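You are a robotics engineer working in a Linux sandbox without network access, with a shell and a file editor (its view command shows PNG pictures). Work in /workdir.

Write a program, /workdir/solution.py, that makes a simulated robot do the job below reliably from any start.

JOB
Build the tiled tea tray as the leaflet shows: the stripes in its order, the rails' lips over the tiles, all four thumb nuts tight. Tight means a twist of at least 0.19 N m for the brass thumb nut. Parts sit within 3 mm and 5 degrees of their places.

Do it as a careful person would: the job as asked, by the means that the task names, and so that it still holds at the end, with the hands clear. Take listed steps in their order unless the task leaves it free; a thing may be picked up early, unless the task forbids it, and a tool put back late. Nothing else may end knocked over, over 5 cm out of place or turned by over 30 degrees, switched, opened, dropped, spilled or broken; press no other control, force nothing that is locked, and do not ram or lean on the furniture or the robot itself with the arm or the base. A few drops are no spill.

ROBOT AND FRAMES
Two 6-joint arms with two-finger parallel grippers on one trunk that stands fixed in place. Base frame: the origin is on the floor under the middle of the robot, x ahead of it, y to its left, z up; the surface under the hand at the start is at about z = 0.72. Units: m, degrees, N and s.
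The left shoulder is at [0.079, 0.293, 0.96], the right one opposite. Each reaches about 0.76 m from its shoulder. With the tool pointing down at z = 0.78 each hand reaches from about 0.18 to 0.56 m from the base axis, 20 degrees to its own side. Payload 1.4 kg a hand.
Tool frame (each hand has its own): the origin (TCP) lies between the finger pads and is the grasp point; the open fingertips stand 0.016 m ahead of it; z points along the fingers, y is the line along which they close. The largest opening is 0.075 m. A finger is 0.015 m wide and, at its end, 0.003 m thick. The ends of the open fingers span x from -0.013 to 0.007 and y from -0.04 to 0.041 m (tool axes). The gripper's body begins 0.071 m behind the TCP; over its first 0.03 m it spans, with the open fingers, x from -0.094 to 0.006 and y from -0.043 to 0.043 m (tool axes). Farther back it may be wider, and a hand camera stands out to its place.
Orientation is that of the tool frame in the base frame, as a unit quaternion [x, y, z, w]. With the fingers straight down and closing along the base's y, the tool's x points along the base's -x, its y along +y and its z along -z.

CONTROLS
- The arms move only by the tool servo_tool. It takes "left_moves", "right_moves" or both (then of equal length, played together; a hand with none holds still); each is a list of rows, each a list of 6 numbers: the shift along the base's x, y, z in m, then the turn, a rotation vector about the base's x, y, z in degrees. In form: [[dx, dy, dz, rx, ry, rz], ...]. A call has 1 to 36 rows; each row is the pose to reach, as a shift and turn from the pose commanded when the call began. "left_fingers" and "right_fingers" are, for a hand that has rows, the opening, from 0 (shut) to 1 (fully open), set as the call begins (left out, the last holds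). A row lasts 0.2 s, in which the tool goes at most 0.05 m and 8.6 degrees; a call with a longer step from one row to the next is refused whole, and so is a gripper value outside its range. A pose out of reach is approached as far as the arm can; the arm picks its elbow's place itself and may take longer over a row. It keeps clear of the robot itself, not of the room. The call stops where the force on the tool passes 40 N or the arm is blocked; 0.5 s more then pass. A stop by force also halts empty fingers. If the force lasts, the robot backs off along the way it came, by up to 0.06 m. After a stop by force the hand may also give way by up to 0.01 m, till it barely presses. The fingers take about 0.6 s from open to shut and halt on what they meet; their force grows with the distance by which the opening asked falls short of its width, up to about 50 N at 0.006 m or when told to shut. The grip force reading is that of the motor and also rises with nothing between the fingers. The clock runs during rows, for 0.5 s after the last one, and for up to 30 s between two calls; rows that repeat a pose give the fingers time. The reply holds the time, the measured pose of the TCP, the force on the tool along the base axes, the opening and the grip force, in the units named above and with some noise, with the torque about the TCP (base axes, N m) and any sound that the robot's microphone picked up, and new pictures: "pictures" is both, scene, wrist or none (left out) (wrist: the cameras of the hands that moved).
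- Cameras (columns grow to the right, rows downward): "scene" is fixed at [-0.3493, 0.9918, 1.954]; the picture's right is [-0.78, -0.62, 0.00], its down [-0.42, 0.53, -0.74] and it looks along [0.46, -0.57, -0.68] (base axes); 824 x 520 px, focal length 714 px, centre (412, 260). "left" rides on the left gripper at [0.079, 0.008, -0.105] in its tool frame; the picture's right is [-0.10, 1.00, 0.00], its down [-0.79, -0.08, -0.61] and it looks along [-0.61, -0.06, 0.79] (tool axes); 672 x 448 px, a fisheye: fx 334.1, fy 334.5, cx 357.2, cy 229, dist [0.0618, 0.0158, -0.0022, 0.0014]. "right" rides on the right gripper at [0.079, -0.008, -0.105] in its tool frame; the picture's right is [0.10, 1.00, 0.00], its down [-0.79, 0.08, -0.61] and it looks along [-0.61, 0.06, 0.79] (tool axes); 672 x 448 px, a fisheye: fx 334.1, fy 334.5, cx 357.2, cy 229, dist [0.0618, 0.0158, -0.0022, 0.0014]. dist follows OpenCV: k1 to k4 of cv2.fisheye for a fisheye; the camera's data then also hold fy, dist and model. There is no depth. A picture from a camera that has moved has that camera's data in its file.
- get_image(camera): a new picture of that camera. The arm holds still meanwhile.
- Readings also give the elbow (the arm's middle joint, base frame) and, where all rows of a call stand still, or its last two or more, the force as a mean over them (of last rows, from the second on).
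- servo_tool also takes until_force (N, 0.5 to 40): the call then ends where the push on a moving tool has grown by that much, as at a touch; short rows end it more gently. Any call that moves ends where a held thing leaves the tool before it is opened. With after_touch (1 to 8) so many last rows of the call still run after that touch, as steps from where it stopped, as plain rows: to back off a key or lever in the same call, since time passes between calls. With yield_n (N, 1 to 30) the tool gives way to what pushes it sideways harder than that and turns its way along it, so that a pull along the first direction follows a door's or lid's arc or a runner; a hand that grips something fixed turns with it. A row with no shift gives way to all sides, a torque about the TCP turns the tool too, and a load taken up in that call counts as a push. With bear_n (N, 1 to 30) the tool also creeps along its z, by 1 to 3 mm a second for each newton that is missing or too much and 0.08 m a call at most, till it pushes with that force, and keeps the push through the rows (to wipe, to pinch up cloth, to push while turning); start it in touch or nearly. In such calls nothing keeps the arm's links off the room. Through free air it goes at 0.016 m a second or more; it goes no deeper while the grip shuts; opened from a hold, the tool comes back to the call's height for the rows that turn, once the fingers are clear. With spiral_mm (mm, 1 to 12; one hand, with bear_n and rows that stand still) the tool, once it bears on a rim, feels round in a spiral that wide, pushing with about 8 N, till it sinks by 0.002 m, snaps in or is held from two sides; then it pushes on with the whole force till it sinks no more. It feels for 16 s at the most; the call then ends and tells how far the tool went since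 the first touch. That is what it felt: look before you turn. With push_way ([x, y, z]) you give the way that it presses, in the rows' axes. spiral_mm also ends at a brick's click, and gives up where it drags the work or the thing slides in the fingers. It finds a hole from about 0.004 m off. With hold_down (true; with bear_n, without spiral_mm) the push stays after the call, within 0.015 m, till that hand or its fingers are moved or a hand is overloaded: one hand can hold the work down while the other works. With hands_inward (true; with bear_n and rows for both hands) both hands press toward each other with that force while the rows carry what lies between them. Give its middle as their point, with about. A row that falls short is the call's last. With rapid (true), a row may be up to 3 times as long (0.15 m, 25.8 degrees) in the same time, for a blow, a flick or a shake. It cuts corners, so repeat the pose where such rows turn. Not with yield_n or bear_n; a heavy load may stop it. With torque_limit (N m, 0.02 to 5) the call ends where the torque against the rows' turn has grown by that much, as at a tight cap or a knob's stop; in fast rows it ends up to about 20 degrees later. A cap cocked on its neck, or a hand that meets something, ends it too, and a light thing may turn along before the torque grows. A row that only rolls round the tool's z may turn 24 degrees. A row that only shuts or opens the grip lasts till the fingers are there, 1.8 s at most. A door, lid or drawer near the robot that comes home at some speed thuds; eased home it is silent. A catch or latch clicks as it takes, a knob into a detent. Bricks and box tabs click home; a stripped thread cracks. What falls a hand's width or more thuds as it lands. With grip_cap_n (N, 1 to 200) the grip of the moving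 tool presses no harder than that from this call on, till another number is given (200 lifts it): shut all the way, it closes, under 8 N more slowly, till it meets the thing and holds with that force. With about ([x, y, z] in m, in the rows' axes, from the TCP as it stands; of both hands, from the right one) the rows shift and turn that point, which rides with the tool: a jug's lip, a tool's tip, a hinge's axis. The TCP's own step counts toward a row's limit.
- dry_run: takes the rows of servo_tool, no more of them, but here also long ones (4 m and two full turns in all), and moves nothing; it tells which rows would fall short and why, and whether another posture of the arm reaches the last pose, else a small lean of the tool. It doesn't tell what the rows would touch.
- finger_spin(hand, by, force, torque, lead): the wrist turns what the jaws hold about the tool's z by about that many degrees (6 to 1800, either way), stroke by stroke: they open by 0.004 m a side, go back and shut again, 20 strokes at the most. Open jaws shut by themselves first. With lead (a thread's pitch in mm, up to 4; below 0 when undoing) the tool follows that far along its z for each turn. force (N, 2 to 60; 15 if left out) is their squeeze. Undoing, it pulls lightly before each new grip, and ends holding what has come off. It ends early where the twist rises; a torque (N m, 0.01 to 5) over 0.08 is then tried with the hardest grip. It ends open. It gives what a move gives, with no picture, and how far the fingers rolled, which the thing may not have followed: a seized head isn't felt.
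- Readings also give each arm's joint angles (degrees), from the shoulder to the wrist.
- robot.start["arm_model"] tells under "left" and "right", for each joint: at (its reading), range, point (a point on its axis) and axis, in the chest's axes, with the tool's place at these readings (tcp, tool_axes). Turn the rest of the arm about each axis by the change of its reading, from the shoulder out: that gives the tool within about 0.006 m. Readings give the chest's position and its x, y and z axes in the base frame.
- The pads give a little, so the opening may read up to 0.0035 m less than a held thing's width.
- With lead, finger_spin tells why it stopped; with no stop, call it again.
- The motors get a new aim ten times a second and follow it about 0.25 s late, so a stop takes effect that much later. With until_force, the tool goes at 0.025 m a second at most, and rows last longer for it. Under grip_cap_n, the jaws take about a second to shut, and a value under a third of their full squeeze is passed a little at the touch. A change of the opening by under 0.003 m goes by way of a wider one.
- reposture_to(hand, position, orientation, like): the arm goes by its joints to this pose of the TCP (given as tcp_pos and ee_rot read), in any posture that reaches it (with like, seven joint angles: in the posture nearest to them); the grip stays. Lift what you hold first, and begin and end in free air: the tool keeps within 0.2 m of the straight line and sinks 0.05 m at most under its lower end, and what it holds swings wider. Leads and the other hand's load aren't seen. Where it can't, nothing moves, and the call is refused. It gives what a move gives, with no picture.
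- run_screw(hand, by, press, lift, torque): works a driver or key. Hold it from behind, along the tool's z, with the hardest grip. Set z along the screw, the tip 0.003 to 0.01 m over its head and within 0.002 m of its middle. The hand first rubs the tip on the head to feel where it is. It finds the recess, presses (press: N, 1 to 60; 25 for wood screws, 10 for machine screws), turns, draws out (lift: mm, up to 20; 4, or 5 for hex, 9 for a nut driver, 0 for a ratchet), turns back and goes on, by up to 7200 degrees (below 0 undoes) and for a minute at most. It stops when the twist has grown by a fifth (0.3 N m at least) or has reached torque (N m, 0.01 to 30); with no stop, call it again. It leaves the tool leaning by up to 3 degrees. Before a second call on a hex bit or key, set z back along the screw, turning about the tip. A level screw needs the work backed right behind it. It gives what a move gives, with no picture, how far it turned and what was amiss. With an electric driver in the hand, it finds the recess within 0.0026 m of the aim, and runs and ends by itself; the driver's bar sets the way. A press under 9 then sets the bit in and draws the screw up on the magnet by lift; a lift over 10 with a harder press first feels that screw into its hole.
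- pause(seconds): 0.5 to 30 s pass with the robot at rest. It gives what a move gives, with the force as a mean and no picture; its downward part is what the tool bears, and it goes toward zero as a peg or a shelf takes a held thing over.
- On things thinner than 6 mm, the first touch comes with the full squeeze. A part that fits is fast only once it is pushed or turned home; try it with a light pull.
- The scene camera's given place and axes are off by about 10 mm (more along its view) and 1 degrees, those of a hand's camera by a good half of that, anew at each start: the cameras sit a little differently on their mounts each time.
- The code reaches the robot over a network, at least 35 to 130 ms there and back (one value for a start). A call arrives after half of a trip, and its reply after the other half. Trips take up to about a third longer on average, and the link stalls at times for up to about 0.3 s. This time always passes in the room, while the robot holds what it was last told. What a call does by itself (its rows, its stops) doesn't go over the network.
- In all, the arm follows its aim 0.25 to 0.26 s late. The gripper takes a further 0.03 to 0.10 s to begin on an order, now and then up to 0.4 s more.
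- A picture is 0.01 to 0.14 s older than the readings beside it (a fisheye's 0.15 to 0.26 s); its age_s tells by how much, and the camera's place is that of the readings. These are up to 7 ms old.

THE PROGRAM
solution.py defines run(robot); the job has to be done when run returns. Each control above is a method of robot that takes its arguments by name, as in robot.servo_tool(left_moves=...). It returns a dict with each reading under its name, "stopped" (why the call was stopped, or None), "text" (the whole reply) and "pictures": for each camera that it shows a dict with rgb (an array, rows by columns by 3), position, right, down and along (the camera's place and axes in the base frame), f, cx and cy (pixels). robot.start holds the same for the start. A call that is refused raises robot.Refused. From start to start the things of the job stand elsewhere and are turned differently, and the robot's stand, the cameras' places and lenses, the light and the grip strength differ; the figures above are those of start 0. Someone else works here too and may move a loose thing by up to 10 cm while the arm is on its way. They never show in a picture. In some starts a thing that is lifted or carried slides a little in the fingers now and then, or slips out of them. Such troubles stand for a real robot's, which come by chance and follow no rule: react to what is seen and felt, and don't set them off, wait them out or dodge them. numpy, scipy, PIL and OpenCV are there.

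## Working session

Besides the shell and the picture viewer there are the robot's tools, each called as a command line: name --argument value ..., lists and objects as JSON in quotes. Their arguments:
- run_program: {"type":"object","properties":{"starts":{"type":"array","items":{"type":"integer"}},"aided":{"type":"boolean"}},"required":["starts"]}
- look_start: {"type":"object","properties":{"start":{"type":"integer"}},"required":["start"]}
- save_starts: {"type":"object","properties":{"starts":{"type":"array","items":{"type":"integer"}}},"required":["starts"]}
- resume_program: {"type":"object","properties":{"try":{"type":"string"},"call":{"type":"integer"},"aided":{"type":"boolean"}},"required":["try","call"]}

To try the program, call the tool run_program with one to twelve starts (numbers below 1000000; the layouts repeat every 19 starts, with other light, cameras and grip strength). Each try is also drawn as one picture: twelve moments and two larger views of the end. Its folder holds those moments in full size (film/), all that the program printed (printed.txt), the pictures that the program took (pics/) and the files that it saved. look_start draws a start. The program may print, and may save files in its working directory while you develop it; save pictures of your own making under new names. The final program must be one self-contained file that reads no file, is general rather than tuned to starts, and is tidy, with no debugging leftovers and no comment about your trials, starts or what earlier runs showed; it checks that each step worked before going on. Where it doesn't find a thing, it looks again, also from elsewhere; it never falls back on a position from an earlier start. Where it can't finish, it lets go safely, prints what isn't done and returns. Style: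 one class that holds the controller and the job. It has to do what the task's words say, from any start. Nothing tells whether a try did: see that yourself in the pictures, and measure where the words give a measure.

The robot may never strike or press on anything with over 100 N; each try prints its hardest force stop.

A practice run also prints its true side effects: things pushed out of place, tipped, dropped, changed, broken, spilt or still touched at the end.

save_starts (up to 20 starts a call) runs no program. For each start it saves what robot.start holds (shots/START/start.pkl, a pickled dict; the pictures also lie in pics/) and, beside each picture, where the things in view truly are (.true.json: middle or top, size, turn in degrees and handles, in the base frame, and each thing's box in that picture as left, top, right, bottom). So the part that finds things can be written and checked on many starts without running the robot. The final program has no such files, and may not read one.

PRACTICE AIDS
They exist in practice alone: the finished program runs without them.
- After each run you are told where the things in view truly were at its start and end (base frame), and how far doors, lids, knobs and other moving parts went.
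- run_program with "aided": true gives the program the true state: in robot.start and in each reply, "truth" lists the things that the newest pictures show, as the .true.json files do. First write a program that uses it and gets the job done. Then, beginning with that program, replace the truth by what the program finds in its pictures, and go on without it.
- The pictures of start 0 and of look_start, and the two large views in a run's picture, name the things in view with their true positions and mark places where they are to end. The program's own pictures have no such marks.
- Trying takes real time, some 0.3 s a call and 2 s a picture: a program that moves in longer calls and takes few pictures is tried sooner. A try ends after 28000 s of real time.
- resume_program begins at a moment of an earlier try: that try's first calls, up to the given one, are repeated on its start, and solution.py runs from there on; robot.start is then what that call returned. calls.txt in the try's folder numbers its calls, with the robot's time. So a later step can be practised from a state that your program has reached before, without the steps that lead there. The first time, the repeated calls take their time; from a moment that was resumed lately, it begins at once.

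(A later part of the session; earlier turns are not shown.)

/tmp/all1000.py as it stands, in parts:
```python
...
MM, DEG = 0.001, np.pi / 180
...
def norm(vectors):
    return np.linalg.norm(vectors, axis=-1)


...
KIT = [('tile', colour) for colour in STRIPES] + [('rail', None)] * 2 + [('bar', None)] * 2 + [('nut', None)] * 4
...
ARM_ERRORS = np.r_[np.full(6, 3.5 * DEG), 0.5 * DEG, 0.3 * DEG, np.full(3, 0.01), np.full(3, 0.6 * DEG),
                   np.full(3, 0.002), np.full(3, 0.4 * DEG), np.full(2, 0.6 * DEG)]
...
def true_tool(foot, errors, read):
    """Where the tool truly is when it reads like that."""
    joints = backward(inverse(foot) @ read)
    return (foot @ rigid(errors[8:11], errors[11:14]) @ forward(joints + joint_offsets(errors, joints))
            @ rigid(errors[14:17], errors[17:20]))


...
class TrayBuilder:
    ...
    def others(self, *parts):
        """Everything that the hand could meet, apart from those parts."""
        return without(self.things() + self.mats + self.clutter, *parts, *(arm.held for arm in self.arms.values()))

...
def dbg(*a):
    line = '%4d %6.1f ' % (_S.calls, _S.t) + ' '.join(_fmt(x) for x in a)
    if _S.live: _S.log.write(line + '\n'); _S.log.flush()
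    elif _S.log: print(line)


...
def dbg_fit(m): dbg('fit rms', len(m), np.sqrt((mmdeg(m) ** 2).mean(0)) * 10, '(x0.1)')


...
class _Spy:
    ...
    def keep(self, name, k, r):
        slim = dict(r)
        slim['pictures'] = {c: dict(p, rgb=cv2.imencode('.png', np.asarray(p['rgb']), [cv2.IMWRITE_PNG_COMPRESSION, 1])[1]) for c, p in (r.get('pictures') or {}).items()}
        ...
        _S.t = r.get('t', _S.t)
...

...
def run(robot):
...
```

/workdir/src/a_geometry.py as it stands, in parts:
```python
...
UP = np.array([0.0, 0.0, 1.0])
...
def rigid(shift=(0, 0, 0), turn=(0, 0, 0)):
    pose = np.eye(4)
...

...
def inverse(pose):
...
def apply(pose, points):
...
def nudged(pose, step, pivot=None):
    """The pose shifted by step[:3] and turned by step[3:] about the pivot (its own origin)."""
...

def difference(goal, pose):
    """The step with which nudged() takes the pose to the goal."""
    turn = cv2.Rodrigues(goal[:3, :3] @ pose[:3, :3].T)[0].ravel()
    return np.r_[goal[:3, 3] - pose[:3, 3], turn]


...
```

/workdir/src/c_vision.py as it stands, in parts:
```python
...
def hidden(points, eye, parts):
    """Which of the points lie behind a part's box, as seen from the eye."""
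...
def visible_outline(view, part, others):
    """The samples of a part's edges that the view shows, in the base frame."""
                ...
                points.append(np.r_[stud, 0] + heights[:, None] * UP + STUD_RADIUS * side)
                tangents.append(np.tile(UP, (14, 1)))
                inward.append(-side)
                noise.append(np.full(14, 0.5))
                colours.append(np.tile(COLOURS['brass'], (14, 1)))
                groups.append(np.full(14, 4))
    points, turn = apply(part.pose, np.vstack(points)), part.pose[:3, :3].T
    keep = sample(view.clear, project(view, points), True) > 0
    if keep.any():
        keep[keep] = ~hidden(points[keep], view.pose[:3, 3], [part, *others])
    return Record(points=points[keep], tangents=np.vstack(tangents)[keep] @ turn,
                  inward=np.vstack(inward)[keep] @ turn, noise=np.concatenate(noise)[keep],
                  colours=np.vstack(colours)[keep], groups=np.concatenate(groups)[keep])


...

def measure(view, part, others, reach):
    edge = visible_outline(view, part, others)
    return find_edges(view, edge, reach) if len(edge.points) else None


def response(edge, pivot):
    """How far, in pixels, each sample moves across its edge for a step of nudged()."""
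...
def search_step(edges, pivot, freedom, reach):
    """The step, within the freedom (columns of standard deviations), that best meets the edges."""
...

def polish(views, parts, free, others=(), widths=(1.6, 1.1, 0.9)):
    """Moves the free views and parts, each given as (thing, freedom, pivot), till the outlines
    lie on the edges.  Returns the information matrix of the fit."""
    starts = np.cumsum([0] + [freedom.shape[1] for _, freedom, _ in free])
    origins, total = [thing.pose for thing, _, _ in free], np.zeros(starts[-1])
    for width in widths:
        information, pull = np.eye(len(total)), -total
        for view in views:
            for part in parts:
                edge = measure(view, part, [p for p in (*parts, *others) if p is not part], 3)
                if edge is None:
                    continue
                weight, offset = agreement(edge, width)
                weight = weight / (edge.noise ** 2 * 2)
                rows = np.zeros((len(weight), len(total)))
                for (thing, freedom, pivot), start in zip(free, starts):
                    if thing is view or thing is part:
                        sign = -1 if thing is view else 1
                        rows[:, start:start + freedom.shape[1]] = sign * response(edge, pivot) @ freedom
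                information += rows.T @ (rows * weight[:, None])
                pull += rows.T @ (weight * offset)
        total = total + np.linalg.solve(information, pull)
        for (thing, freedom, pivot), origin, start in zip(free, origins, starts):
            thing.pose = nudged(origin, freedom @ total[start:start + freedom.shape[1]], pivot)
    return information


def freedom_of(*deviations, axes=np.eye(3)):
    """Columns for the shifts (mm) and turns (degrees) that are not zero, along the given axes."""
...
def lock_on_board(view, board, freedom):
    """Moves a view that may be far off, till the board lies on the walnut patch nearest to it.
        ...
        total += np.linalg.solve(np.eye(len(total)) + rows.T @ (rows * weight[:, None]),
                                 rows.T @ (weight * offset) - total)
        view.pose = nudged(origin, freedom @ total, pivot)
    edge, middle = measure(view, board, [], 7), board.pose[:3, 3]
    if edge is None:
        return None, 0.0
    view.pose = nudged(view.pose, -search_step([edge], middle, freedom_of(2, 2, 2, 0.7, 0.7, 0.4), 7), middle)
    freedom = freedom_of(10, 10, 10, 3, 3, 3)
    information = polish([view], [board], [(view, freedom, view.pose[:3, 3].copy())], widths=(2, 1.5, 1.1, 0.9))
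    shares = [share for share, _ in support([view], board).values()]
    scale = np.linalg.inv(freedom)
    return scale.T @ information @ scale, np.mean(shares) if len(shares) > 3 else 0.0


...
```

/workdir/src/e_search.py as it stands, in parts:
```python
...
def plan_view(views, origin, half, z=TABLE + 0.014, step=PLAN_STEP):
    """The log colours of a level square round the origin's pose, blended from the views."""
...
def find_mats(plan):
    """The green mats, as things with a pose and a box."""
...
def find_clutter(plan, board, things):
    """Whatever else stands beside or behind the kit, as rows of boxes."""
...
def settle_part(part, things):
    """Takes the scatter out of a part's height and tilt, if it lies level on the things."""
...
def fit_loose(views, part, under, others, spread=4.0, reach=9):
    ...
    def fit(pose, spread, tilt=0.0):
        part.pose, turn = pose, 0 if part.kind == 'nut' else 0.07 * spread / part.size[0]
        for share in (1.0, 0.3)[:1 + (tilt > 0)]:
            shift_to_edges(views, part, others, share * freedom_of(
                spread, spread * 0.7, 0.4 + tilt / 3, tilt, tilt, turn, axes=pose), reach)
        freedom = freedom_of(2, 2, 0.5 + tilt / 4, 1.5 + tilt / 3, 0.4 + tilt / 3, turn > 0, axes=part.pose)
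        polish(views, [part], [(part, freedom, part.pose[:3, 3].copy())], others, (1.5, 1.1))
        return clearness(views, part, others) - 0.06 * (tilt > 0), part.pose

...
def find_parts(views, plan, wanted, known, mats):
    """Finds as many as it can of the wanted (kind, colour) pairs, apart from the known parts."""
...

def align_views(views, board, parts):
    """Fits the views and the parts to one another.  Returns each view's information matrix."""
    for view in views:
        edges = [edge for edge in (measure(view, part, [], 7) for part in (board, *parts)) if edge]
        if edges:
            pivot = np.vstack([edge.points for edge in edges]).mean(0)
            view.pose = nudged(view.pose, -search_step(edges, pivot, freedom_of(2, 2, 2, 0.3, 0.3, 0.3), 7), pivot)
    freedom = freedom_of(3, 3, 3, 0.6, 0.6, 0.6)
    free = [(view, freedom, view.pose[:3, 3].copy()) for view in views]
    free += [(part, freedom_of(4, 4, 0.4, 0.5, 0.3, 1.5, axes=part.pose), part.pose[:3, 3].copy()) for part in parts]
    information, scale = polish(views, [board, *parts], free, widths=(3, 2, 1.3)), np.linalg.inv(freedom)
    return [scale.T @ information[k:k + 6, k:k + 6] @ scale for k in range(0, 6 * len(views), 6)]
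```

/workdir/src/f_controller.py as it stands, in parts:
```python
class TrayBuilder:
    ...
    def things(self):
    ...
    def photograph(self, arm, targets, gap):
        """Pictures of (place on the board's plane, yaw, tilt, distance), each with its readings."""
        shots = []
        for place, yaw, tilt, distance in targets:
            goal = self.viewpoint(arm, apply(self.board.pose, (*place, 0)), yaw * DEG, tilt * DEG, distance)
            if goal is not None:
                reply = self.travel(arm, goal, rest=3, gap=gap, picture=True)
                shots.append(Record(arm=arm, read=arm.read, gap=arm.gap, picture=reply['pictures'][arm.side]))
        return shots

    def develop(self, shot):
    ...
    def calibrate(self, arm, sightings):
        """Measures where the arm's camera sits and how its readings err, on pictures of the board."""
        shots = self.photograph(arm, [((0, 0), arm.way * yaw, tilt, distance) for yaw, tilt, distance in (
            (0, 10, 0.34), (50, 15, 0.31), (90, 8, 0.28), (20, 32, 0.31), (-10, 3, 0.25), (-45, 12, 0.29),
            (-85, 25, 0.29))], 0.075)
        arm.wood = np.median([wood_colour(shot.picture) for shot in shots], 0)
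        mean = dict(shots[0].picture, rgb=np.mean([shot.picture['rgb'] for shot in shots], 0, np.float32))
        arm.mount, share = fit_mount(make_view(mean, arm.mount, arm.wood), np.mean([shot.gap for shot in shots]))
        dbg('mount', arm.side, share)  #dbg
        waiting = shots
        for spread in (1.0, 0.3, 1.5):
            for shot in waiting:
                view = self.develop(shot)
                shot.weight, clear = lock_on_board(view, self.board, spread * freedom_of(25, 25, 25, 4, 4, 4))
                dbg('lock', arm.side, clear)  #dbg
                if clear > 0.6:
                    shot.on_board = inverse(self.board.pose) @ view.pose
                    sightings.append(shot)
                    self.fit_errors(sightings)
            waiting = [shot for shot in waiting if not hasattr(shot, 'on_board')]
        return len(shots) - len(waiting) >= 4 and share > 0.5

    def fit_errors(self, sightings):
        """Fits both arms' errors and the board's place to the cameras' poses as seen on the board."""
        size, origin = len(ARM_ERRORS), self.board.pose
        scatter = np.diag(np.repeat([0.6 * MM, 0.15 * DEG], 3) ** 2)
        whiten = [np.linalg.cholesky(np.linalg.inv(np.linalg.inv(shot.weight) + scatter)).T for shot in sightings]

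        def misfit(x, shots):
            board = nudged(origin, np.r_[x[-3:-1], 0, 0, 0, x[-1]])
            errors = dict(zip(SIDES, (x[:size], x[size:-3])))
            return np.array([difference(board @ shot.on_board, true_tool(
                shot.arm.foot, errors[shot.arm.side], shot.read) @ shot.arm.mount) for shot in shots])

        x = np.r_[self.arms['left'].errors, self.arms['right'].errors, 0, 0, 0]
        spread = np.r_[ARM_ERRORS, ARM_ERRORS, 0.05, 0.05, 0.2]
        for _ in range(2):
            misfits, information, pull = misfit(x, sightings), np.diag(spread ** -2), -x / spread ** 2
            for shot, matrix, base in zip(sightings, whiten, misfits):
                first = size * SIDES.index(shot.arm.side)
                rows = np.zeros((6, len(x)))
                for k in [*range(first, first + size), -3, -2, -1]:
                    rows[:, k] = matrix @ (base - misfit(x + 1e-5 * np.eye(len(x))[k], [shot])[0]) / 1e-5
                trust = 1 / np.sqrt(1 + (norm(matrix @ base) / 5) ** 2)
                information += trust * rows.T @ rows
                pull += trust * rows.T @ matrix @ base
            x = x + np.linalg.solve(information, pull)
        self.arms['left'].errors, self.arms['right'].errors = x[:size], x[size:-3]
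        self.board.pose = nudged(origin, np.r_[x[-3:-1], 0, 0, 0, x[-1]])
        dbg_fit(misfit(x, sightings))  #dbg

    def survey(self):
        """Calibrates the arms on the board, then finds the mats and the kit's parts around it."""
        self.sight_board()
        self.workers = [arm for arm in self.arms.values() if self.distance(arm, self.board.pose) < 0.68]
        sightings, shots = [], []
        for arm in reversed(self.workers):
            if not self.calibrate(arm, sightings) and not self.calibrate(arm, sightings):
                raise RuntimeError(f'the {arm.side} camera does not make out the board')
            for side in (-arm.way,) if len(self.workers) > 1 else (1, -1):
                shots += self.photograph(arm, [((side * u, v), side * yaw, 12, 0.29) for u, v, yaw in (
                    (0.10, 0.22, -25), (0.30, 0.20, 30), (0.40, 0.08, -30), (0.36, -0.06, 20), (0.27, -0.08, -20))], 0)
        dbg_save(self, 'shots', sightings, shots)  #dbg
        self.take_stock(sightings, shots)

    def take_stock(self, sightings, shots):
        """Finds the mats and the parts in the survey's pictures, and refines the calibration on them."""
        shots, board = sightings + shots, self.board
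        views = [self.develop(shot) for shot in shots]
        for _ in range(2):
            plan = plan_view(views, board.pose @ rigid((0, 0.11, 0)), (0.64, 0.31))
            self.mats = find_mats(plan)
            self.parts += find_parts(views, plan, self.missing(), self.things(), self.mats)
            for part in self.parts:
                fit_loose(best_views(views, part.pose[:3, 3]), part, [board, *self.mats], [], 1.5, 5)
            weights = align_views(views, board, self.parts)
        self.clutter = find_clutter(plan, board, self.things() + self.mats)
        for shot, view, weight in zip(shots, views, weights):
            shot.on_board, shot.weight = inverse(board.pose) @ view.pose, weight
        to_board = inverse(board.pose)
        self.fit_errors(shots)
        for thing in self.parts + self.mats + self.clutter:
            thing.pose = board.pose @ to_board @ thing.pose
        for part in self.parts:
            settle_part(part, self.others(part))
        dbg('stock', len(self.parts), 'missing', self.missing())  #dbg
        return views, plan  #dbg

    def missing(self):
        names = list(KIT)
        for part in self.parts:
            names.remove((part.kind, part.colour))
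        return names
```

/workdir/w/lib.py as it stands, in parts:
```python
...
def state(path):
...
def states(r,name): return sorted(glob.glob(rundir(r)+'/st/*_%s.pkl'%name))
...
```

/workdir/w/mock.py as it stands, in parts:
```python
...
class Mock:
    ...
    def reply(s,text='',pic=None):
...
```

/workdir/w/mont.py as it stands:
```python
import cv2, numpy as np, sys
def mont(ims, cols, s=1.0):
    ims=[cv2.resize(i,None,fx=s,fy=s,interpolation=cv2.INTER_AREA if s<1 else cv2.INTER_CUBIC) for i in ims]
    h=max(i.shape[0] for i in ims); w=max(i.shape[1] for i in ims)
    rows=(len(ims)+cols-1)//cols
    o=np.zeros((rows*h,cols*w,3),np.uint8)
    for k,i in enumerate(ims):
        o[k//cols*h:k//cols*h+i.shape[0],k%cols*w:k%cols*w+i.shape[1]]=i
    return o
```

View /workdir/w/a.png

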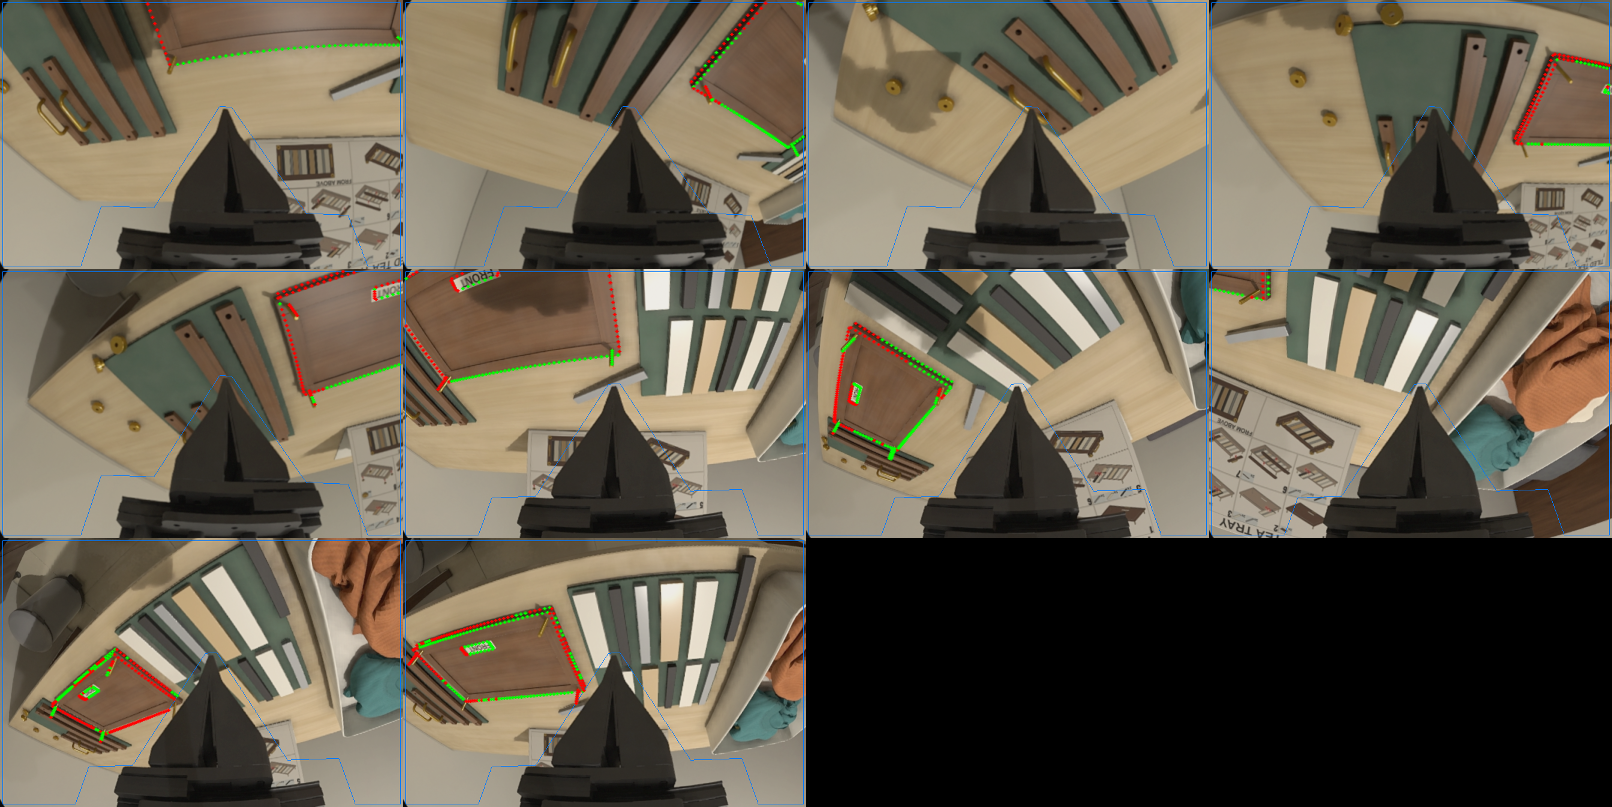

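```bash
cd /workdir && cp -r src src_ctx5 && python - <<'E'
import re
def sub(f, a, b, n=1):
    s=open(f).read(); assert s.count(a)>=1, (f,a); assert n==0 or s.count(a)==n, (f,a,s.count(a)); open(f,'w').write(s.replace(a,b))
sub('src/a_geometry.py','''def difference(goal, pose):
    """The step with which nudged() takes the pose to the goal."""
    turn = cv2.Rodrigues(goal[:3, :3] @ pose[:3, :3].T)[0].ravel()
    return np.r_[goal[:3, 3] - pose[:3, 3], turn]
''','''def difference(goal, pose, pivot=None):
    """The step with which nudged() takes the pose to the goal."""
    pivot, motion = pose[:3, 3] if pivot is None else pivot, goal @ inverse(pose)
    return np.r_[apply(motion, pivot) - pivot, cv2.Rodrigues(motion[:3, :3])[0].ravel()]


def raised(pose, height):
    return rigid(height * UP) @ pose
''')
sub('src/c_vision.py','''def polish(views, parts, free, others=(), widths=(1.6, 1.1, 0.9)):
    """Moves the free views and parts, each given as (thing, freedom, pivot), till the outlines
    lie on the edges.  Returns the information matrix of the fit."""
    starts = np.cumsum([0] + [freedom.shape[1] for _, freedom, _ in free])
    origins, total = [thing.pose for thing, _, _ in free], np.zeros(starts[-1])
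''','''def movable(thing, freedom, pivot=None, expected=None):
    """A view or part that a fit may move, by its freedom, from the pose that is expected of it."""
    pivot = thing.pose[:3, 3].copy() if pivot is None else pivot
    return thing, freedom, pivot, thing.pose if expected is None else expected


def polish(views, parts, free, others=(), widths=(1.6, 1.1, 0.9)):
    """Moves the movable views and parts till the outlines lie on the edges.
    Returns the information matrix of the fit."""
    starts = np.cumsum([0] + [freedom.shape[1] for _, freedom, _, _ in free])
    total = np.concatenate([np.linalg.pinv(freedom) @ difference(thing.pose, origin, pivot)
                            for thing, freedom, pivot, origin in free])
''')
sub('src/c_vision.py','for (thing, freedom, pivot), start in zip(free, starts):','for (thing, freedom, pivot, _), start in zip(free, starts):')
sub('src/c_vision.py','for (thing, freedom, pivot), origin, start in zip(free, origins, starts):','for (thing, freedom, pivot, origin), start in zip(free, starts):')
sub('src/c_vision.py','[(view, freedom, view.pose[:3, 3].copy())]','[movable(view, freedom)]')
sub('src/e_search.py','[(part, freedom, part.pose[:3, 3].copy())]','[movable(part, freedom)]')
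s=open('src/e_search.py').read()
i=s.index('def align_views')
s=s[:i]+'''def align_views(views, board, parts):
    """Fits the views and the parts to one another.  Returns each view's information matrix."""
    freedom = freedom_of(5, 5, 5, 1, 1, 1)
    free = [movable(view, freedom) for view in views]
    for view in views:
        edges = [edge for edge in (measure(view, part, [], 9) for part in (board, *parts)) if edge]
        if edges:
            pivot = np.vstack([edge.points for edge in edges]).mean(0)
            view.pose = nudged(view.pose, -search_step(edges, pivot, freedom_of(3, 3, 2, 0.4, 0.4, 0.4), 9), pivot)
    free += [movable(part, freedom_of(4, 4, 0.4, 0.5, 0.3, 1.5, axes=part.pose)) for part in parts]
    information, scale = polish(views, [board, *parts], free, widths=(3, 2, 1.3)), np.linalg.inv(freedom)
    return [scale.T @ information[k:k + 6, k:k + 6] @ scale for k in range(0, 6 * len(views), 6)]
'''
open('src/e_search.py','w').write(s)

s=open('src/f_controller.py').read()
i=s.index("        waiting = shots\n"); j=s.index("    def fit_errors")
s=s[:i]+'''        for spread in (1.0, 0.3, 1.5):
            self.sight(shots, sightings, spread)
        return sum(shot.weight is not None for shot in shots) >= 4 and share > 0.5

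    def sight(self, shots, sightings, spread):
        """Adds those shots to the sightings in which the board can be made out."""
        for shot in shots:
            if shot.weight is None:
                view = self.develop(shot)
                weight, clear = lock_on_board(view, self.board, spread * freedom_of(25, 25, 25, 4, 4, 4))
                dbg('lock', shot.arm.side, clear)  #dbg
                if clear > 0.6:
                    shot.on_board, shot.weight = inverse(self.board.pose) @ view.pose, weight
                    sightings.append(shot)
                    self.fit_errors(sightings)

'''+s[j:]
s=s.replace("shots.append(Record(arm=arm, read=arm.read, gap=arm.gap, picture=reply['pictures'][arm.side]))",
"shots.append(Record(arm=arm, read=arm.read, gap=arm.gap, weight=None,\n                                    picture=reply['pictures'][arm.side]))")
s=s.replace('''                    (0.10, 0.22, -25), (0.30, 0.20, 30), (0.40, 0.08, -30), (0.36, -0.06, 20), (0.27, -0.08, -20))], 0)''',
'''                    (0.10, 0.22, -25), (0.30, 0.20, 30), (0.40, 0.08, -30), (0.36, -0.06, 20), (0.27, -0.08, -20),
                    (0.22, -0.02, 50))], 0)''')
i=s.index("    def take_stock"); j=s.index("    def missing")
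s=s[:i]+'''    def take_stock(self, sightings, shots):
        """Finds the mats and the parts in the survey's pictures.  The first finds serve to refine
        the calibration; with that, everything is found anew."""
        board, everything = self.board, sightings + shots
        self.sight(shots, sightings, 0.3)
        for _ in range(2):
            views = [self.develop(shot) for shot in everything]
            plan = plan_view(views, board.pose @ rigid((0, 0.11, 0)), (0.64, 0.31))
            self.mats = find_mats(plan)
            self.parts = find_parts(views, plan, KIT, [board], self.mats)
            self.clutter = find_clutter(plan, board, self.things() + self.mats)
            weights, to_board = align_views(views, board, self.parts), inverse(board.pose)
            for shot, view, weight in zip(everything, views, weights):
                shot.on_board, shot.weight = to_board @ view.pose, weight
            self.fit_errors(everything)
            dbg('stock', len(self.parts), 'missing', self.missing())  #dbg
        for thing in self.parts + self.mats + self.clutter:
            thing.pose = board.pose @ to_board @ thing.pose
        for part in self.parts:
            settle_part(part, self.others(part))
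        return views, plan  #dbg

'''+s[j:]
open('src/f_controller.py','w').write(s)
E
sed -i 's/    b.board=make_part(.board.,pose=b.board.pose); b.clutter=\[\]/    b.board=make_part("board",pose=b.board.pose); b.clutter=[]\n    for sh in shots: sh.weight=None\n    S.log=len(sys.argv)==2/' w/s5.py
time python w/s5.py 009_start54
```

```text
  26    0.0 lock right 0.00
  26    0.0 lock right 0.00
  26    0.0 lock right 0.00
  26    0.0 lock right 0.85
  26    0.0 fit rms 15 [13.6 6.5 6.5 0.7 2.1 1.2] (x0.1)
  26    0.0 lock right 0.83
  26    0.0 fit rms 16 [13.5 6.4 6.9 0.7 2.1 1.3] (x0.1)
  26    0.0 lock left 0.81
  26    0.0 fit rms 17 [15.9 7.0 7.0 0.7 2.4 1.3] (x0.1)
  26    0.0 lock left 0.82
  26    0.0 fit rms 18 [17.4 8.0 7.7 0.8 3.2 1.3] (x0.1)
  26    0.0 lock left 0.00
  26    0.0 lock left 0.81
  26    0.0 fit rms 19 [17.3 8.0 10.3 0.7 3.2 1.5] (x0.1)
  26    0.0 lock left 0.80
  26    0.0 fit rms 20 [16.9 7.8 10.1 1.0 3.1 1.4] (x0.1)
  26    0.0 fit rms 24 [6.5 7.0 4.8 0.7 1.0 1.3] (x0.1)
  26    0.0 stock 20 missing []
  26    0.0 fit rms 24 [6.7 7.0 4.8 0.7 1.1 1.3] (x0.1)
  26    0.0 stock 20 missing []
== 54 20 [] time 73.6 [ 2.81  0.71  0.    0.    0.   -0.31]
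   tile-grey 0.74 [-0.65 -0.04 -0.96] tilt 3.7
   nut 0.57 [ 343.52 -490.23  724.1    -0.78] tilt 29.4
   tile-black 0.51 [-2.07 -3.13  1.85] tilt 0.9
   nut 0.42 [ 350.89 -549.72  721.31   -0.48] tilt 15.3
real	1m15.011s
user	1m30.881s
sys	0m1.379s
```

```bash
cd /workdir && cat > w/p1.py <<'E'
from lib import *
import cProfile,pstats
cv2.setNumThreads(1)
b,(sight,shots)=state(states('009_start54','shots')[0])
for sh in shots: sh.weight=None
cProfile.run('b.take_stock(sight,shots)','/tmp/prof')
pstats.Stats('/tmp/prof').sort_stats('cumtime').print_stats(32)
E
OMP_NUM_THREADS=1 OPENBLAS_NUM_THREADS=1 python w/p1.py | cut -c1-130 | tail -38
```

```text
   Ordered by: cumulative time
   List reduced from 689 to 32 due to restriction <32>

   ncalls  tottime  percall  cumtime  percall filename:lineno(function)
     12/1    0.000    0.000   77.421   77.421 {built-in method builtins.exec}
        1    0.004    0.004   77.420   77.420 <string>:1(<module>)
        1    0.007    0.007   77.417   77.417 /tmp/all1000.py:1304(take_stock)
     6704    0.213    0.000   32.164    0.005 /tmp/all1000.py:344(measure)
        2    0.010    0.005   29.074   14.537 /tmp/all1000.py:939(find_parts)
        2    0.013    0.006   25.607   12.804 /tmp/all1000.py:957(align_views)
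      163    2.254    0.014   25.002    0.153 /tmp/all1000.py:394(polish)
     6704    3.297    0.000   17.642    0.003 /tmp/all1000.py:285(visible_outline)
       58    0.007    0.000   17.635    0.304 /tmp/all1000.py:918(fit_guess)
       62    0.004    0.000   16.836    0.272 /tmp/all1000.py:854(fit_loose)
      152    0.020    0.000   16.611    0.109 /tmp/all1000.py:859(fit)
     5125    3.643    0.001   14.305    0.003 /tmp/all1000.py:318(find_edges)
        8    0.363    0.045   12.289    1.536 /tmp/all1000.py:1260(fit_errors)
     7674    0.321    0.000   11.745    0.002 /tmp/all1000.py:1266(misfit)
        1    0.002    0.002   11.035   11.035 /tmp/all1000.py:1248(sight)
        2    0.031    0.015   10.775    5.388 /tmp/all1000.py:895(guess_places)
        2    1.420    0.710   10.623    5.312 /tmp/all1000.py:733(find_strips)
     8167    0.360    0.000    8.961    0.001 /tmp/all1000.py:595(true_tool)
     5295    2.598    0.000    7.275    0.001 /tmp/all1000.py:274(hidden)
      176    0.011    0.000    7.026    0.040 /tmp/all1000.py:847(shift_to_edges)
      233    0.038    0.000    6.682    0.029 /tmp/all1000.py:372(search_step)
      233    0.520    0.002    6.332    0.027 /tmp/all1000.py:361(best_guess)
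     1165    3.630    0.003    5.459    0.005 /tmp/all1000.py:378(score)
   160550    5.269    0.000    5.269    0.000 {method 'reduce' of 'numpy.ufunc' objects}
     5753    0.594    0.000    4.637    0.001 {built-in method builtins.sum}
     8167    0.794    0.000    4.214    0.001 /tmp/all1000.py:560(forward)
   140929    2.773    0.000    4.090    0.000 /tmp/all1000.py:32(inverse)
     1056    0.006    0.000    4.069    0.004 /tmp/all1000.py:962(<genexpr>)
        2    0.931    0.465    4.007    2.003 /tmp/all1000.py:643(plan_view)
      880    0.004    0.000    3.784    0.004 /tmp/all1000.py:848(<genexpr>)
      406    1.556    0.004    3.741    0.009 /tmp/all1000.py:769(ground_height)
    13943    0.713    0.000    3.726    0.000 /tmp/all1000.py:220(project)
```

```bash
cd /workdir && cat > w/ed.py <<'E'
def sub(f, a, b, n=1):
    f='/workdir/src/'+f
    s=open(f).read(); assert s.count(a)>=1, (f,a); assert n==0 or s.count(a)==n, (f,a,s.count(a)); open(f,'w').write(s.replace(a,b))
def between(f, a, b, new):
    f='/workdir/src/'+f
    s=open(f).read(); assert s.count(a)==1,(a,s.count(a)); i=s.index(a); j=len(s) if b is None else s.index(b,i+1); open(f,'w').write(s[:i]+new+s[j:])
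E
python - <<'E'
import sys; sys.path.insert(0,'/workdir/w')
from ed import *
between('f_controller.py','    def fit_errors','    def survey','''    def fit_errors(self, sightings):
        """Fits both arms' errors and the board's place to the cameras' poses as seen on the board."""
        size, origin = len(ARM_ERRORS), self.board.pose
        scatter = np.diag(np.repeat([0.6 * MM, 0.15 * DEG], 3) ** 2)

        def board_at(x):
            return nudged(origin, np.r_[x[-3:-1], 0, 0, 0, x[-1]])

        def misfit(x, shot):
            errors = x[:size] if shot.arm.side == 'left' else x[size:-3]
            return difference(board_at(x) @ shot.on_board, true_tool(shot.arm.foot, errors, shot.read) @ shot.arm.mount)

        x = np.r_[self.arms['left'].errors, self.arms['right'].errors, 0, 0, 0]
        spread, slopes = np.r_[ARM_ERRORS, ARM_ERRORS, 0.05, 0.05, 0.2], []
        for shot in sightings:
            if len(sightings) < 4 or not hasattr(shot, 'slopes'):
                base = misfit(x, shot)
                shot.slopes = np.array([base - misfit(x + step, shot) for step in 1e-5 * np.eye(len(x))]).T / 1e-5
        for _ in range(3):
            information, pull = np.diag(spread ** -2), -x / spread ** 2
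            for shot in sightings:
                weight, off = np.linalg.inv(np.linalg.inv(shot.weight) + scatter), misfit(x, shot)
                weight /= np.sqrt(1 + off @ weight @ off / 25)
                information += shot.slopes.T @ weight @ shot.slopes
                pull += shot.slopes.T @ weight @ off
            x = x + np.linalg.solve(information, pull)
        self.arms['left'].errors, self.arms['right'].errors, self.board.pose = x[:size], x[size:-3], board_at(x)
        dbg_fit(np.array([misfit(x, shot) for shot in sightings]))  #dbg

''')
sub('f_controller.py','''spread, slopes = np.r_[ARM_ERRORS, ARM_ERRORS, 0.05, 0.05, 0.2], []''','''spread = np.r_[ARM_ERRORS, ARM_ERRORS, 0.05, 0.05, 0.2]''')
sub('c_vision.py','''    if keep.any():
        keep[keep] = ~hidden(points[keep], view.pose[:3, 3], [part, *others])
''','''    if keep.any():
        close = [other for other in others if norm(other.pose[:3, 3] - part.pose[:3, 3])
                 < (other.size[0] + part.size[0]) / 2 + 4 * other.boxes[..., 2].max()]
        keep[keep] = ~hidden(points[keep], view.pose[:3, 3], [part, *close])
''')
sub('c_vision.py','''def measure(view, part, others, reach):
    edge = visible_outline(view, part, others)
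''','''def measure(view, part, others, reach):
    """The part's edges in the view; None if it is out of sight or too far off to tell much."""
    if norm(view.pose[:3, 3] - part.pose[:3, 3]) > 0.36 + part.size[0] * (1.5 if part.kind == 'board' else 0.3):
        return None
    edge = visible_outline(view, part, others)
''')
E
export OMP_NUM_THREADS=1 OPENBLAS_NUM_THREADS=1; (python w/s5.py 009_start40 009_start41 009_start42 009_start45 009_start46 > /tmp/o1; cp w/a.png w/b.png) & python w/s5.py 009_start47 009_start48 009_start49 009_start51 009_start54 > /tmp/o2; wait; cat /tmp/o1 /tmp/o2
```

```text
== 40 19 [('tile', 'beige')] time 64.8 [-5.59 10.74  0.    0.    0.    1.9 ]
   nut 0.48 [ 283.51 -356.57  724.74    1.19] tilt 21.3
== 41 20 [] time 51.3 [1.72 0.78 0.   0.   0.   0.66]
== 42 19 [('rail', None)] time 49.2 [7.52 3.55 0.   0.   0.   0.56]
== 45 20 [] time 40.8 [0.09 9.06 0.   0.   0.   1.44]
   rail 0.51 [-1.59 -4.68  0.  ] tilt 0.0
   bar 0.49 [-2.57  0.02  0.  ] tilt 0.0
   bar 0.44 [ 592.19 -427.39  728.     -1.3 ] tilt 0.0
== 46 18 [('bar', None), ('nut', None)] time 54.0 [ -4.72 -10.3    0.     0.     0.    -1.21]
== 47 19 [('nut', None)] time 65.7 [6.36 9.14 0.   0.   0.   2.14]
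   nut 0.81 [ 327.27 -455.83  721.76    0.33] tilt 8.1
   bar 0.54 [ 581.54 -479.64  728.     -1.62] tilt 0.0
== 48 19 [('tile', 'beige')] time 58.5 [ 7.44 -3.83  0.    0.    0.   -0.58]
   tile-grey 0.77 [-0.76 -0.33 -0.9 ] tilt 3.3
   nut 0.53 [ 343.97 -421.35  720.     -0.07] tilt 0.0
   tile-white 0.53 [ 0.14 -0.91  0.  ] tilt 0.0
   tile-black 0.53 [-0.05 -0.67  0.  ] tilt 0.0
== 49 20 [] time 47.0 [-8.58 -5.58  0.    0.    0.   -0.94]
== 51 19 [('tile', 'beige')] time 53.9 [ 14.13 -10.02   0.     0.     0.    -1.49]
   tile-black 0.54 [ 0.19 -0.97  0.  ] tilt 0.0
   tile-white 0.53 [ 0.28 -1.13  0.  ] tilt 0.0
   tile-grey 0.50 [ 0.75 -0.32  0.  ] tilt 0.0
   tile-grey 0.50 [-3.11 -1.66  0.  ] tilt 0.0
   bar 0.46 [ 597.94 -403.9   728.      3.73] tilt 0.0
== 54 20 [] time 45.3 [4.34 4.94 0.   0.   0.   0.28]
   tile-black 0.82 [-1.16 -2.51 -1.22] tilt 0.9
   nut 0.72 [ 337.91 -493.44  724.54   -0.36] tilt 28.9
   tile-grey 0.71 [-0.79  0.09 -0.81] tilt 3.5
   nut 0.47 [ 346.81 -554.25  717.65   -0.83] tilt 18.5
```

View /workdir/w/b.png

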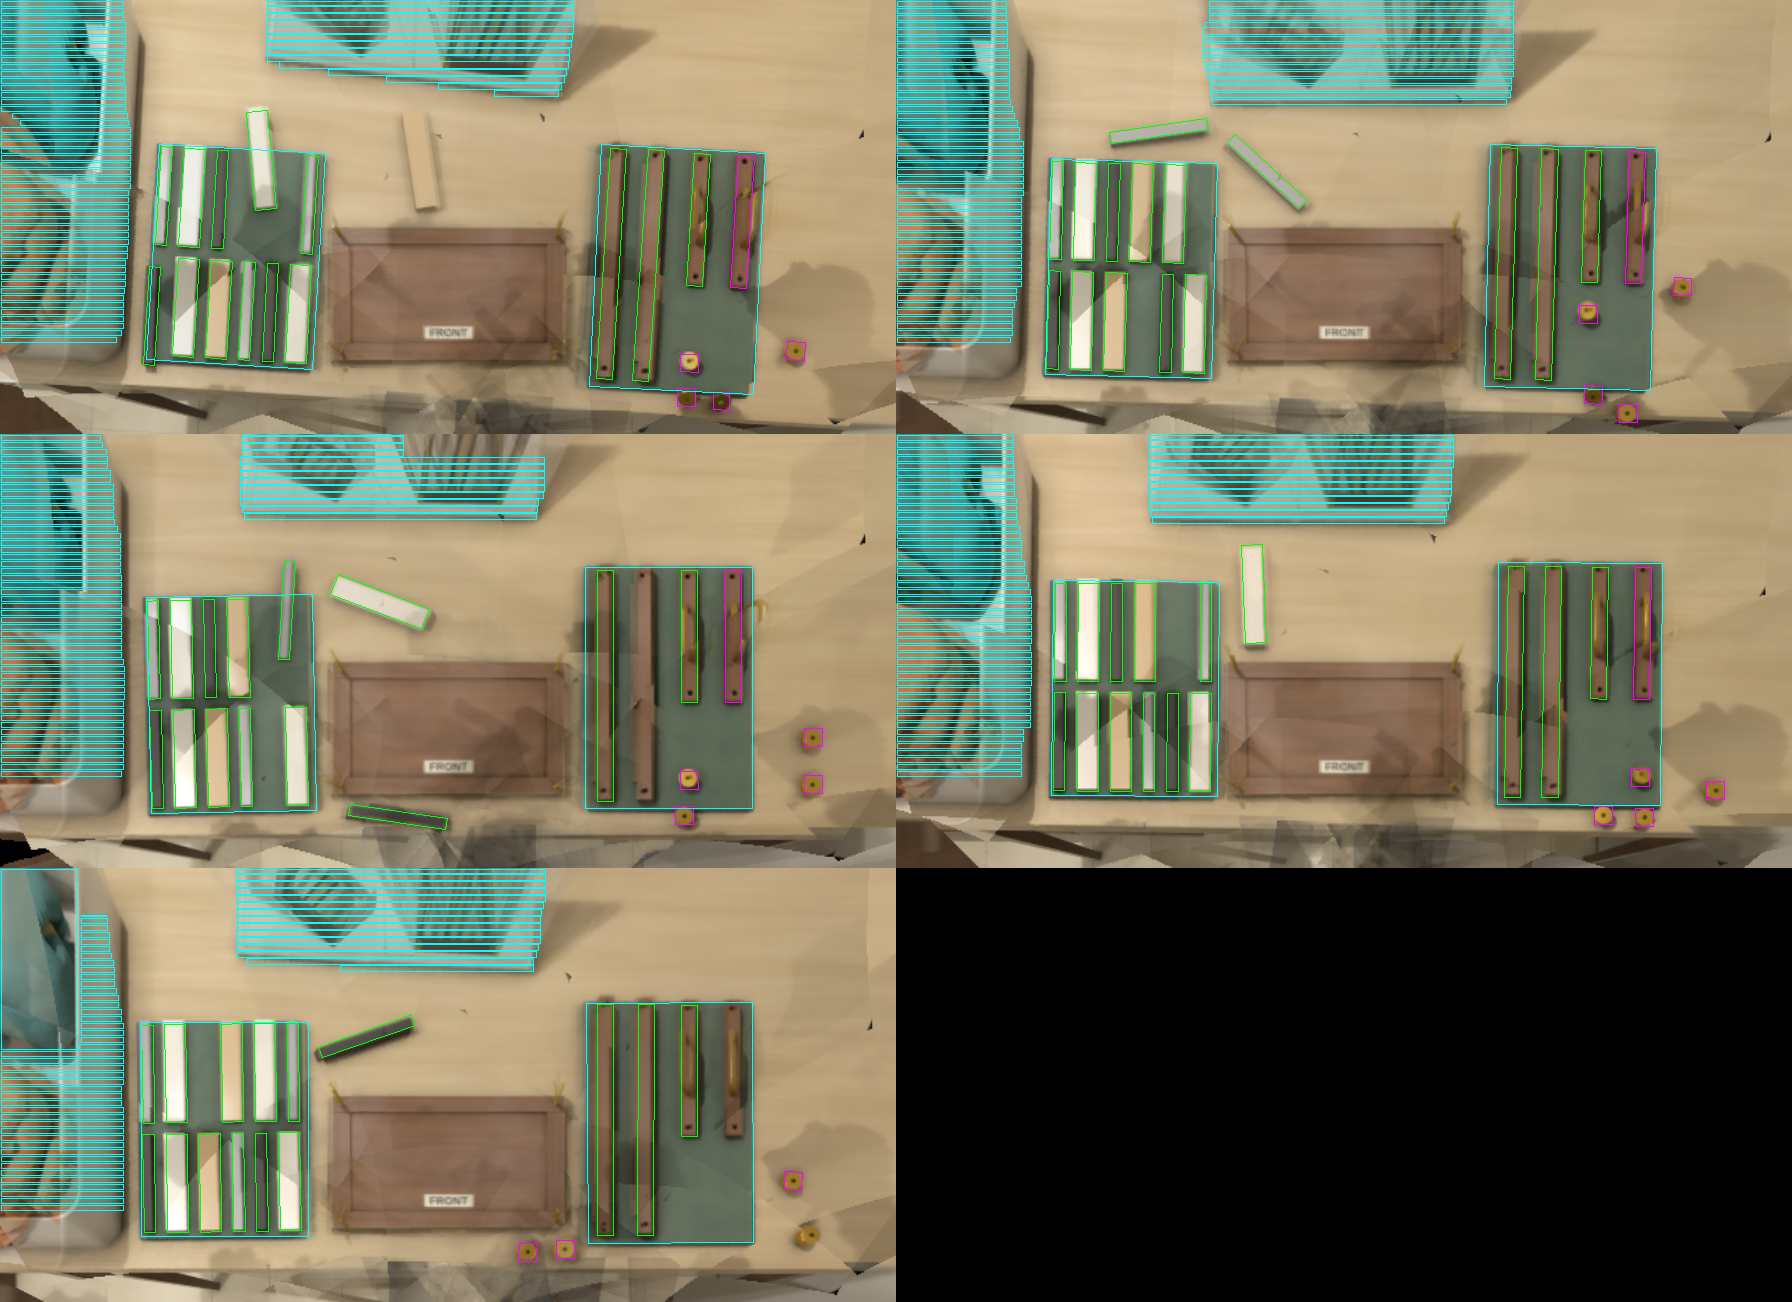

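View /workdir/w/a.png

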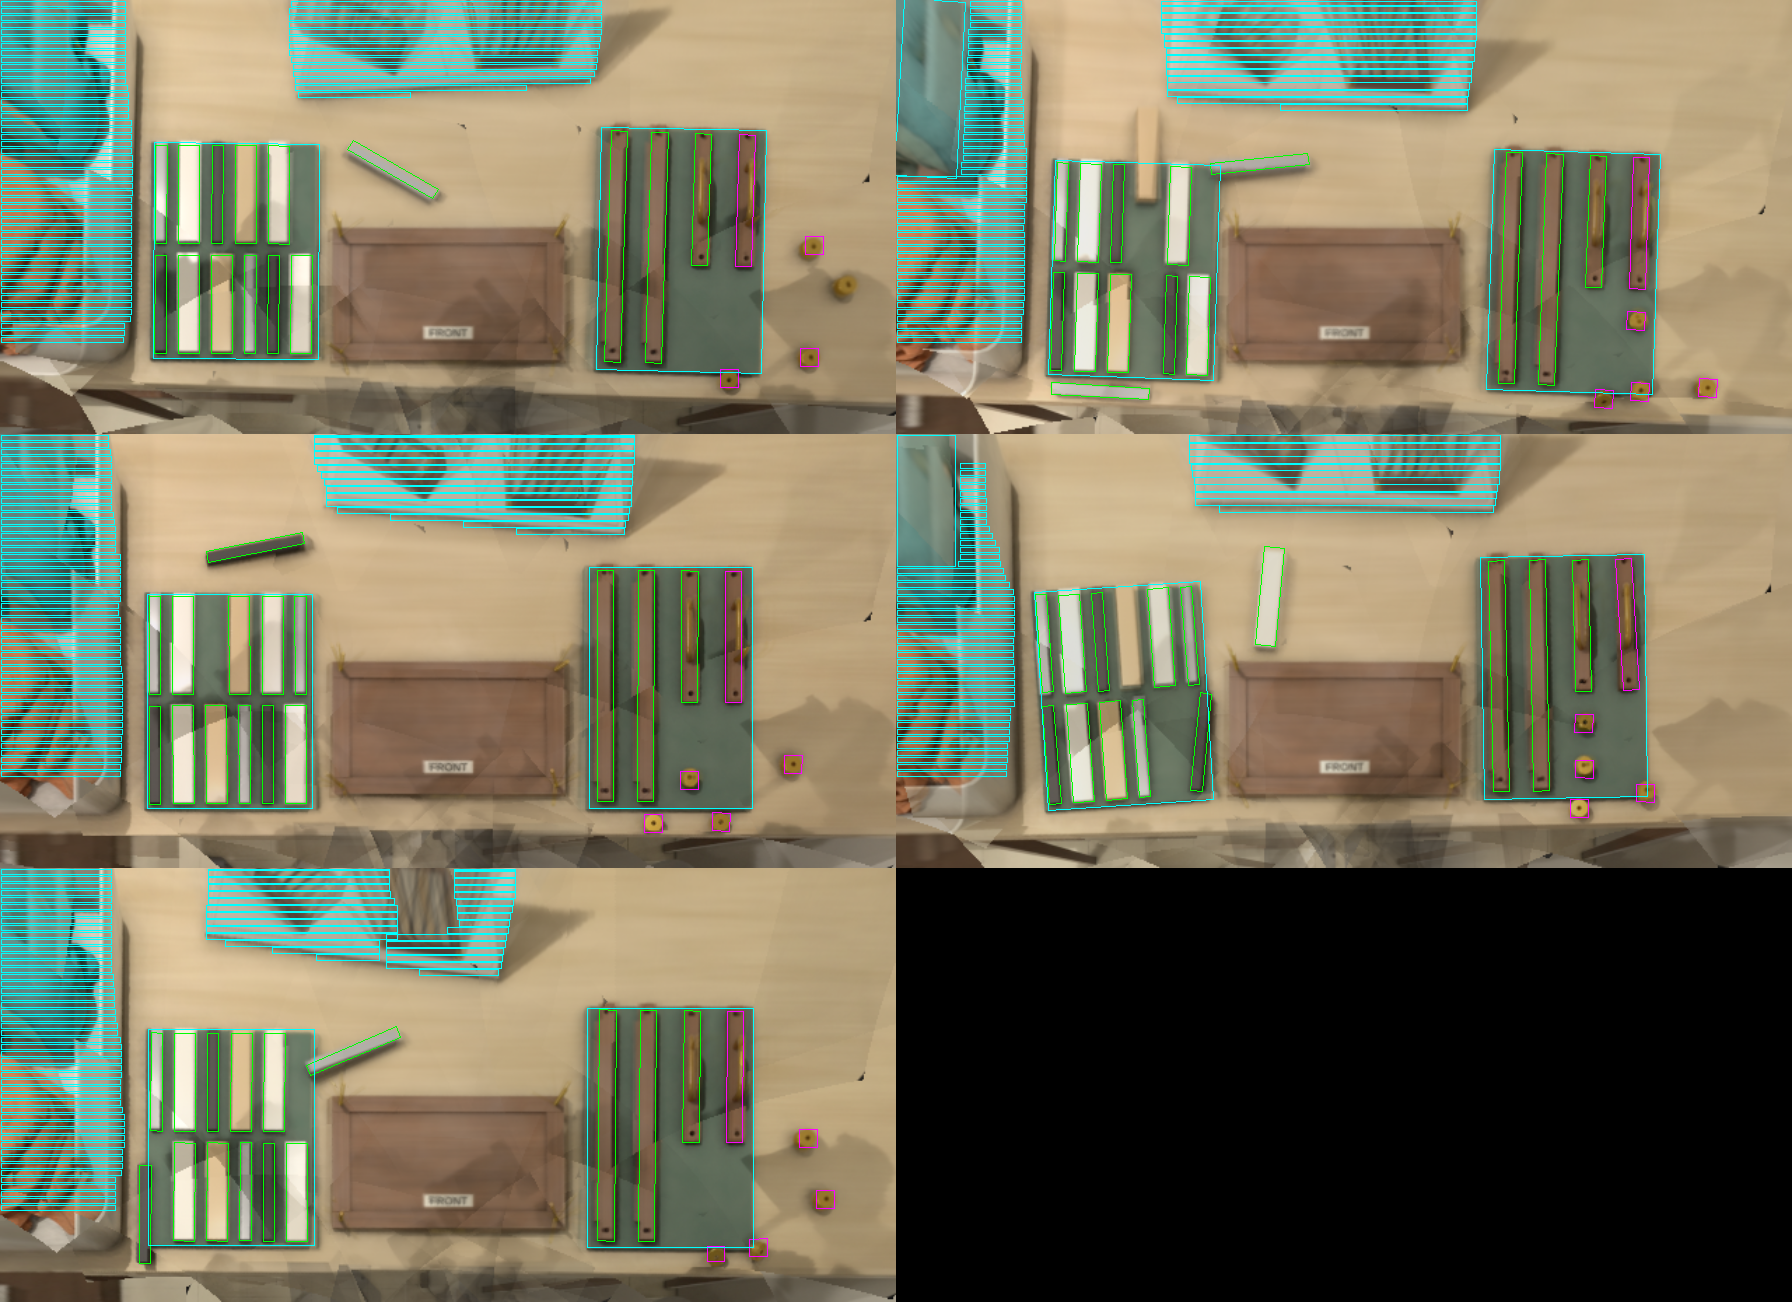

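```bash
cd /workdir && export OMP_NUM_THREADS=1 OPENBLAS_NUM_THREADS=1; (python w/s5.py 009_start51 > /tmp/o1 &  python w/s5.py 009_start47 > /tmp/o2; wait); cat /tmp/o1 /tmp/o2; grep -E "fit rms|lock|mount" runs/009_start51/log.txt | tail -22
```

```text
  26    0.0 lock right 0.00
  26    0.0 lock right 0.00
  26    0.0 lock right 0.00
  26    0.0 lock right 0.82
  26    0.0 fit rms 15 [15.6 5.4 8.0 0.6 2.6 0.9] (x0.1)
  26    0.0 lock right 0.85
  26    0.0 fit rms 16 [15.2 5.1 7.8 0.6 2.6 1.1] (x0.1)
  26    0.0 lock left 0.00
  26    0.0 lock left 0.71
  26    0.0 fit rms 17 [23.0 9.2 9.2 0.6 3.6 1.1] (x0.1)
  26    0.0 lock left 0.00
  26    0.0 lock left 0.75
  26    0.0 fit rms 18 [24.3 9.2 9.7 1.3 3.4 1.1] (x0.1)
  26    0.0 lock left 0.79
  26    0.0 fit rms 19 [24.4 9.5 9.7 1.5 3.5 1.1] (x0.1)
  26    0.0 fit rms 24 [15.0 8.2 7.0 0.9 1.9 1.1] (x0.1)
  26    0.0 stock 18 missing [('tile', 'beige'), ('rail', None)]
  26    0.0 fit rms 24 [14.1 8.4 6.5 0.9 1.8 1.1] (x0.1)
  26    0.0 stock 19 missing [('tile', 'beige')]
== 51 19 [('tile', 'beige')] time 44.2 [ 14.13 -10.02   0.     0.     0.    -1.49]
   tile-black 0.54 [ 0.19 -0.97  0.  ] tilt 0.0
   tile-white 0.53 [ 0.28 -1.13  0.  ] tilt 0.0
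   tile-grey 0.50 [ 0.75 -0.32  0.  ] tilt 0.0
   tile-grey 0.50 [-3.11 -1.66  0.  ] tilt 0.0
   bar 0.46 [ 597.94 -403.9   728.      3.73] tilt 0.0
  26    0.0 lock right 0.00
  26    0.0 lock right 0.00
  26    0.0 lock right 0.00
  26    0.0 lock right 0.88
  26    0.0 fit rms 15 [17.6 6.7 8.0 0.7 2.8 1.4] (x0.1)
  26    0.0 lock right 0.85
  26    0.0 fit rms 16 [17.0 6.3 7.9 0.6 2.8 1.4] (x0.1)
  26    0.0 lock left 0.00
  26    0.0 lock left 0.81
  26    0.0 fit rms 17 [17.6 7.6 7.9 0.6 3.1 1.4] (x0.1)
  26    0.0 lock left 0.00
  26    0.0 lock left 0.78
  26    0.0 fit rms 18 [17.5 7.3 7.9 0.6 3.0 1.4] (x0.1)
  26    0.0 lock left 0.83
  26    0.0 fit rms 19 [17.0 7.1 7.7 0.7 3.0 1.4] (x0.1)
  26    0.0 fit rms 24 [13.1 10.2 8.4 1.1 2.5 1.2] (x0.1)
  26    0.0 stock 19 missing [('nut', None)]
  26    0.0 fit rms 24 [12.0 9.9 8.0 0.9 2.1 1.2] (x0.1)
  26    0.0 stock 19 missing [('nut', None)]
== 47 19 [('nut', None)] time 44.3 [6.36 9.14 0.   0.   0.   2.14]
   nut 0.81 [ 327.27 -455.83  721.76    0.33] tilt 8.1
   bar 0.54 [ 581.54 -479.64  728.     -1.62] tilt 0.0
   8   27.6 lock right 0.77
   8   27.6 fit rms 5 [10.1 4.2 4.6 0.5 1.7 0.9] (x0.1)
   8   27.6 lock right 0.79
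   8   27.6 fit rms 6 [9.9 5.2 4.9 0.4 1.7 0.8] (x0.1)
   8   27.6 lock right 0.79
   8   27.6 fit rms 7 [10.8 5.3 5.1 0.4 1.4 1.0] (x0.1)
  21   77.2 mount left 0.83
  21   77.2 lock left 0.79
  21   77.2 fit rms 8 [10.2 4.8 4.8 0.4 1.4 0.9] (x0.1)
  21   77.2 lock left 0.78
  21   77.2 fit rms 9 [9.9 4.6 4.5 0.4 1.3 0.9] (x0.1)
  21   77.2 lock left 0.81
  21   77.2 fit rms 10 [10.1 6.3 4.8 0.6 1.6 0.9] (x0.1)
  21   77.2 lock left 0.84
  21   77.2 fit rms 11 [14.0 5.4 6.6 0.5 2.2 1.0] (x0.1)
  21   77.2 lock left 0.74
  21   77.2 fit rms 12 [13.6 5.6 6.4 0.4 2.2 1.0] (x0.1)
  21   77.2 lock left 0.72
  21   77.2 fit rms 13 [12.6 5.6 6.4 0.4 2.2 1.0] (x0.1)
  21   77.2 lock left 0.69
  21   77.2 fit rms 14 [15.7 4.6 6.8 0.5 2.6 1.0] (x0.1)
  26   99.1 fit rms 24 [19.2 12.6 8.2 1.4 2.0 1.8] (x0.1)
```

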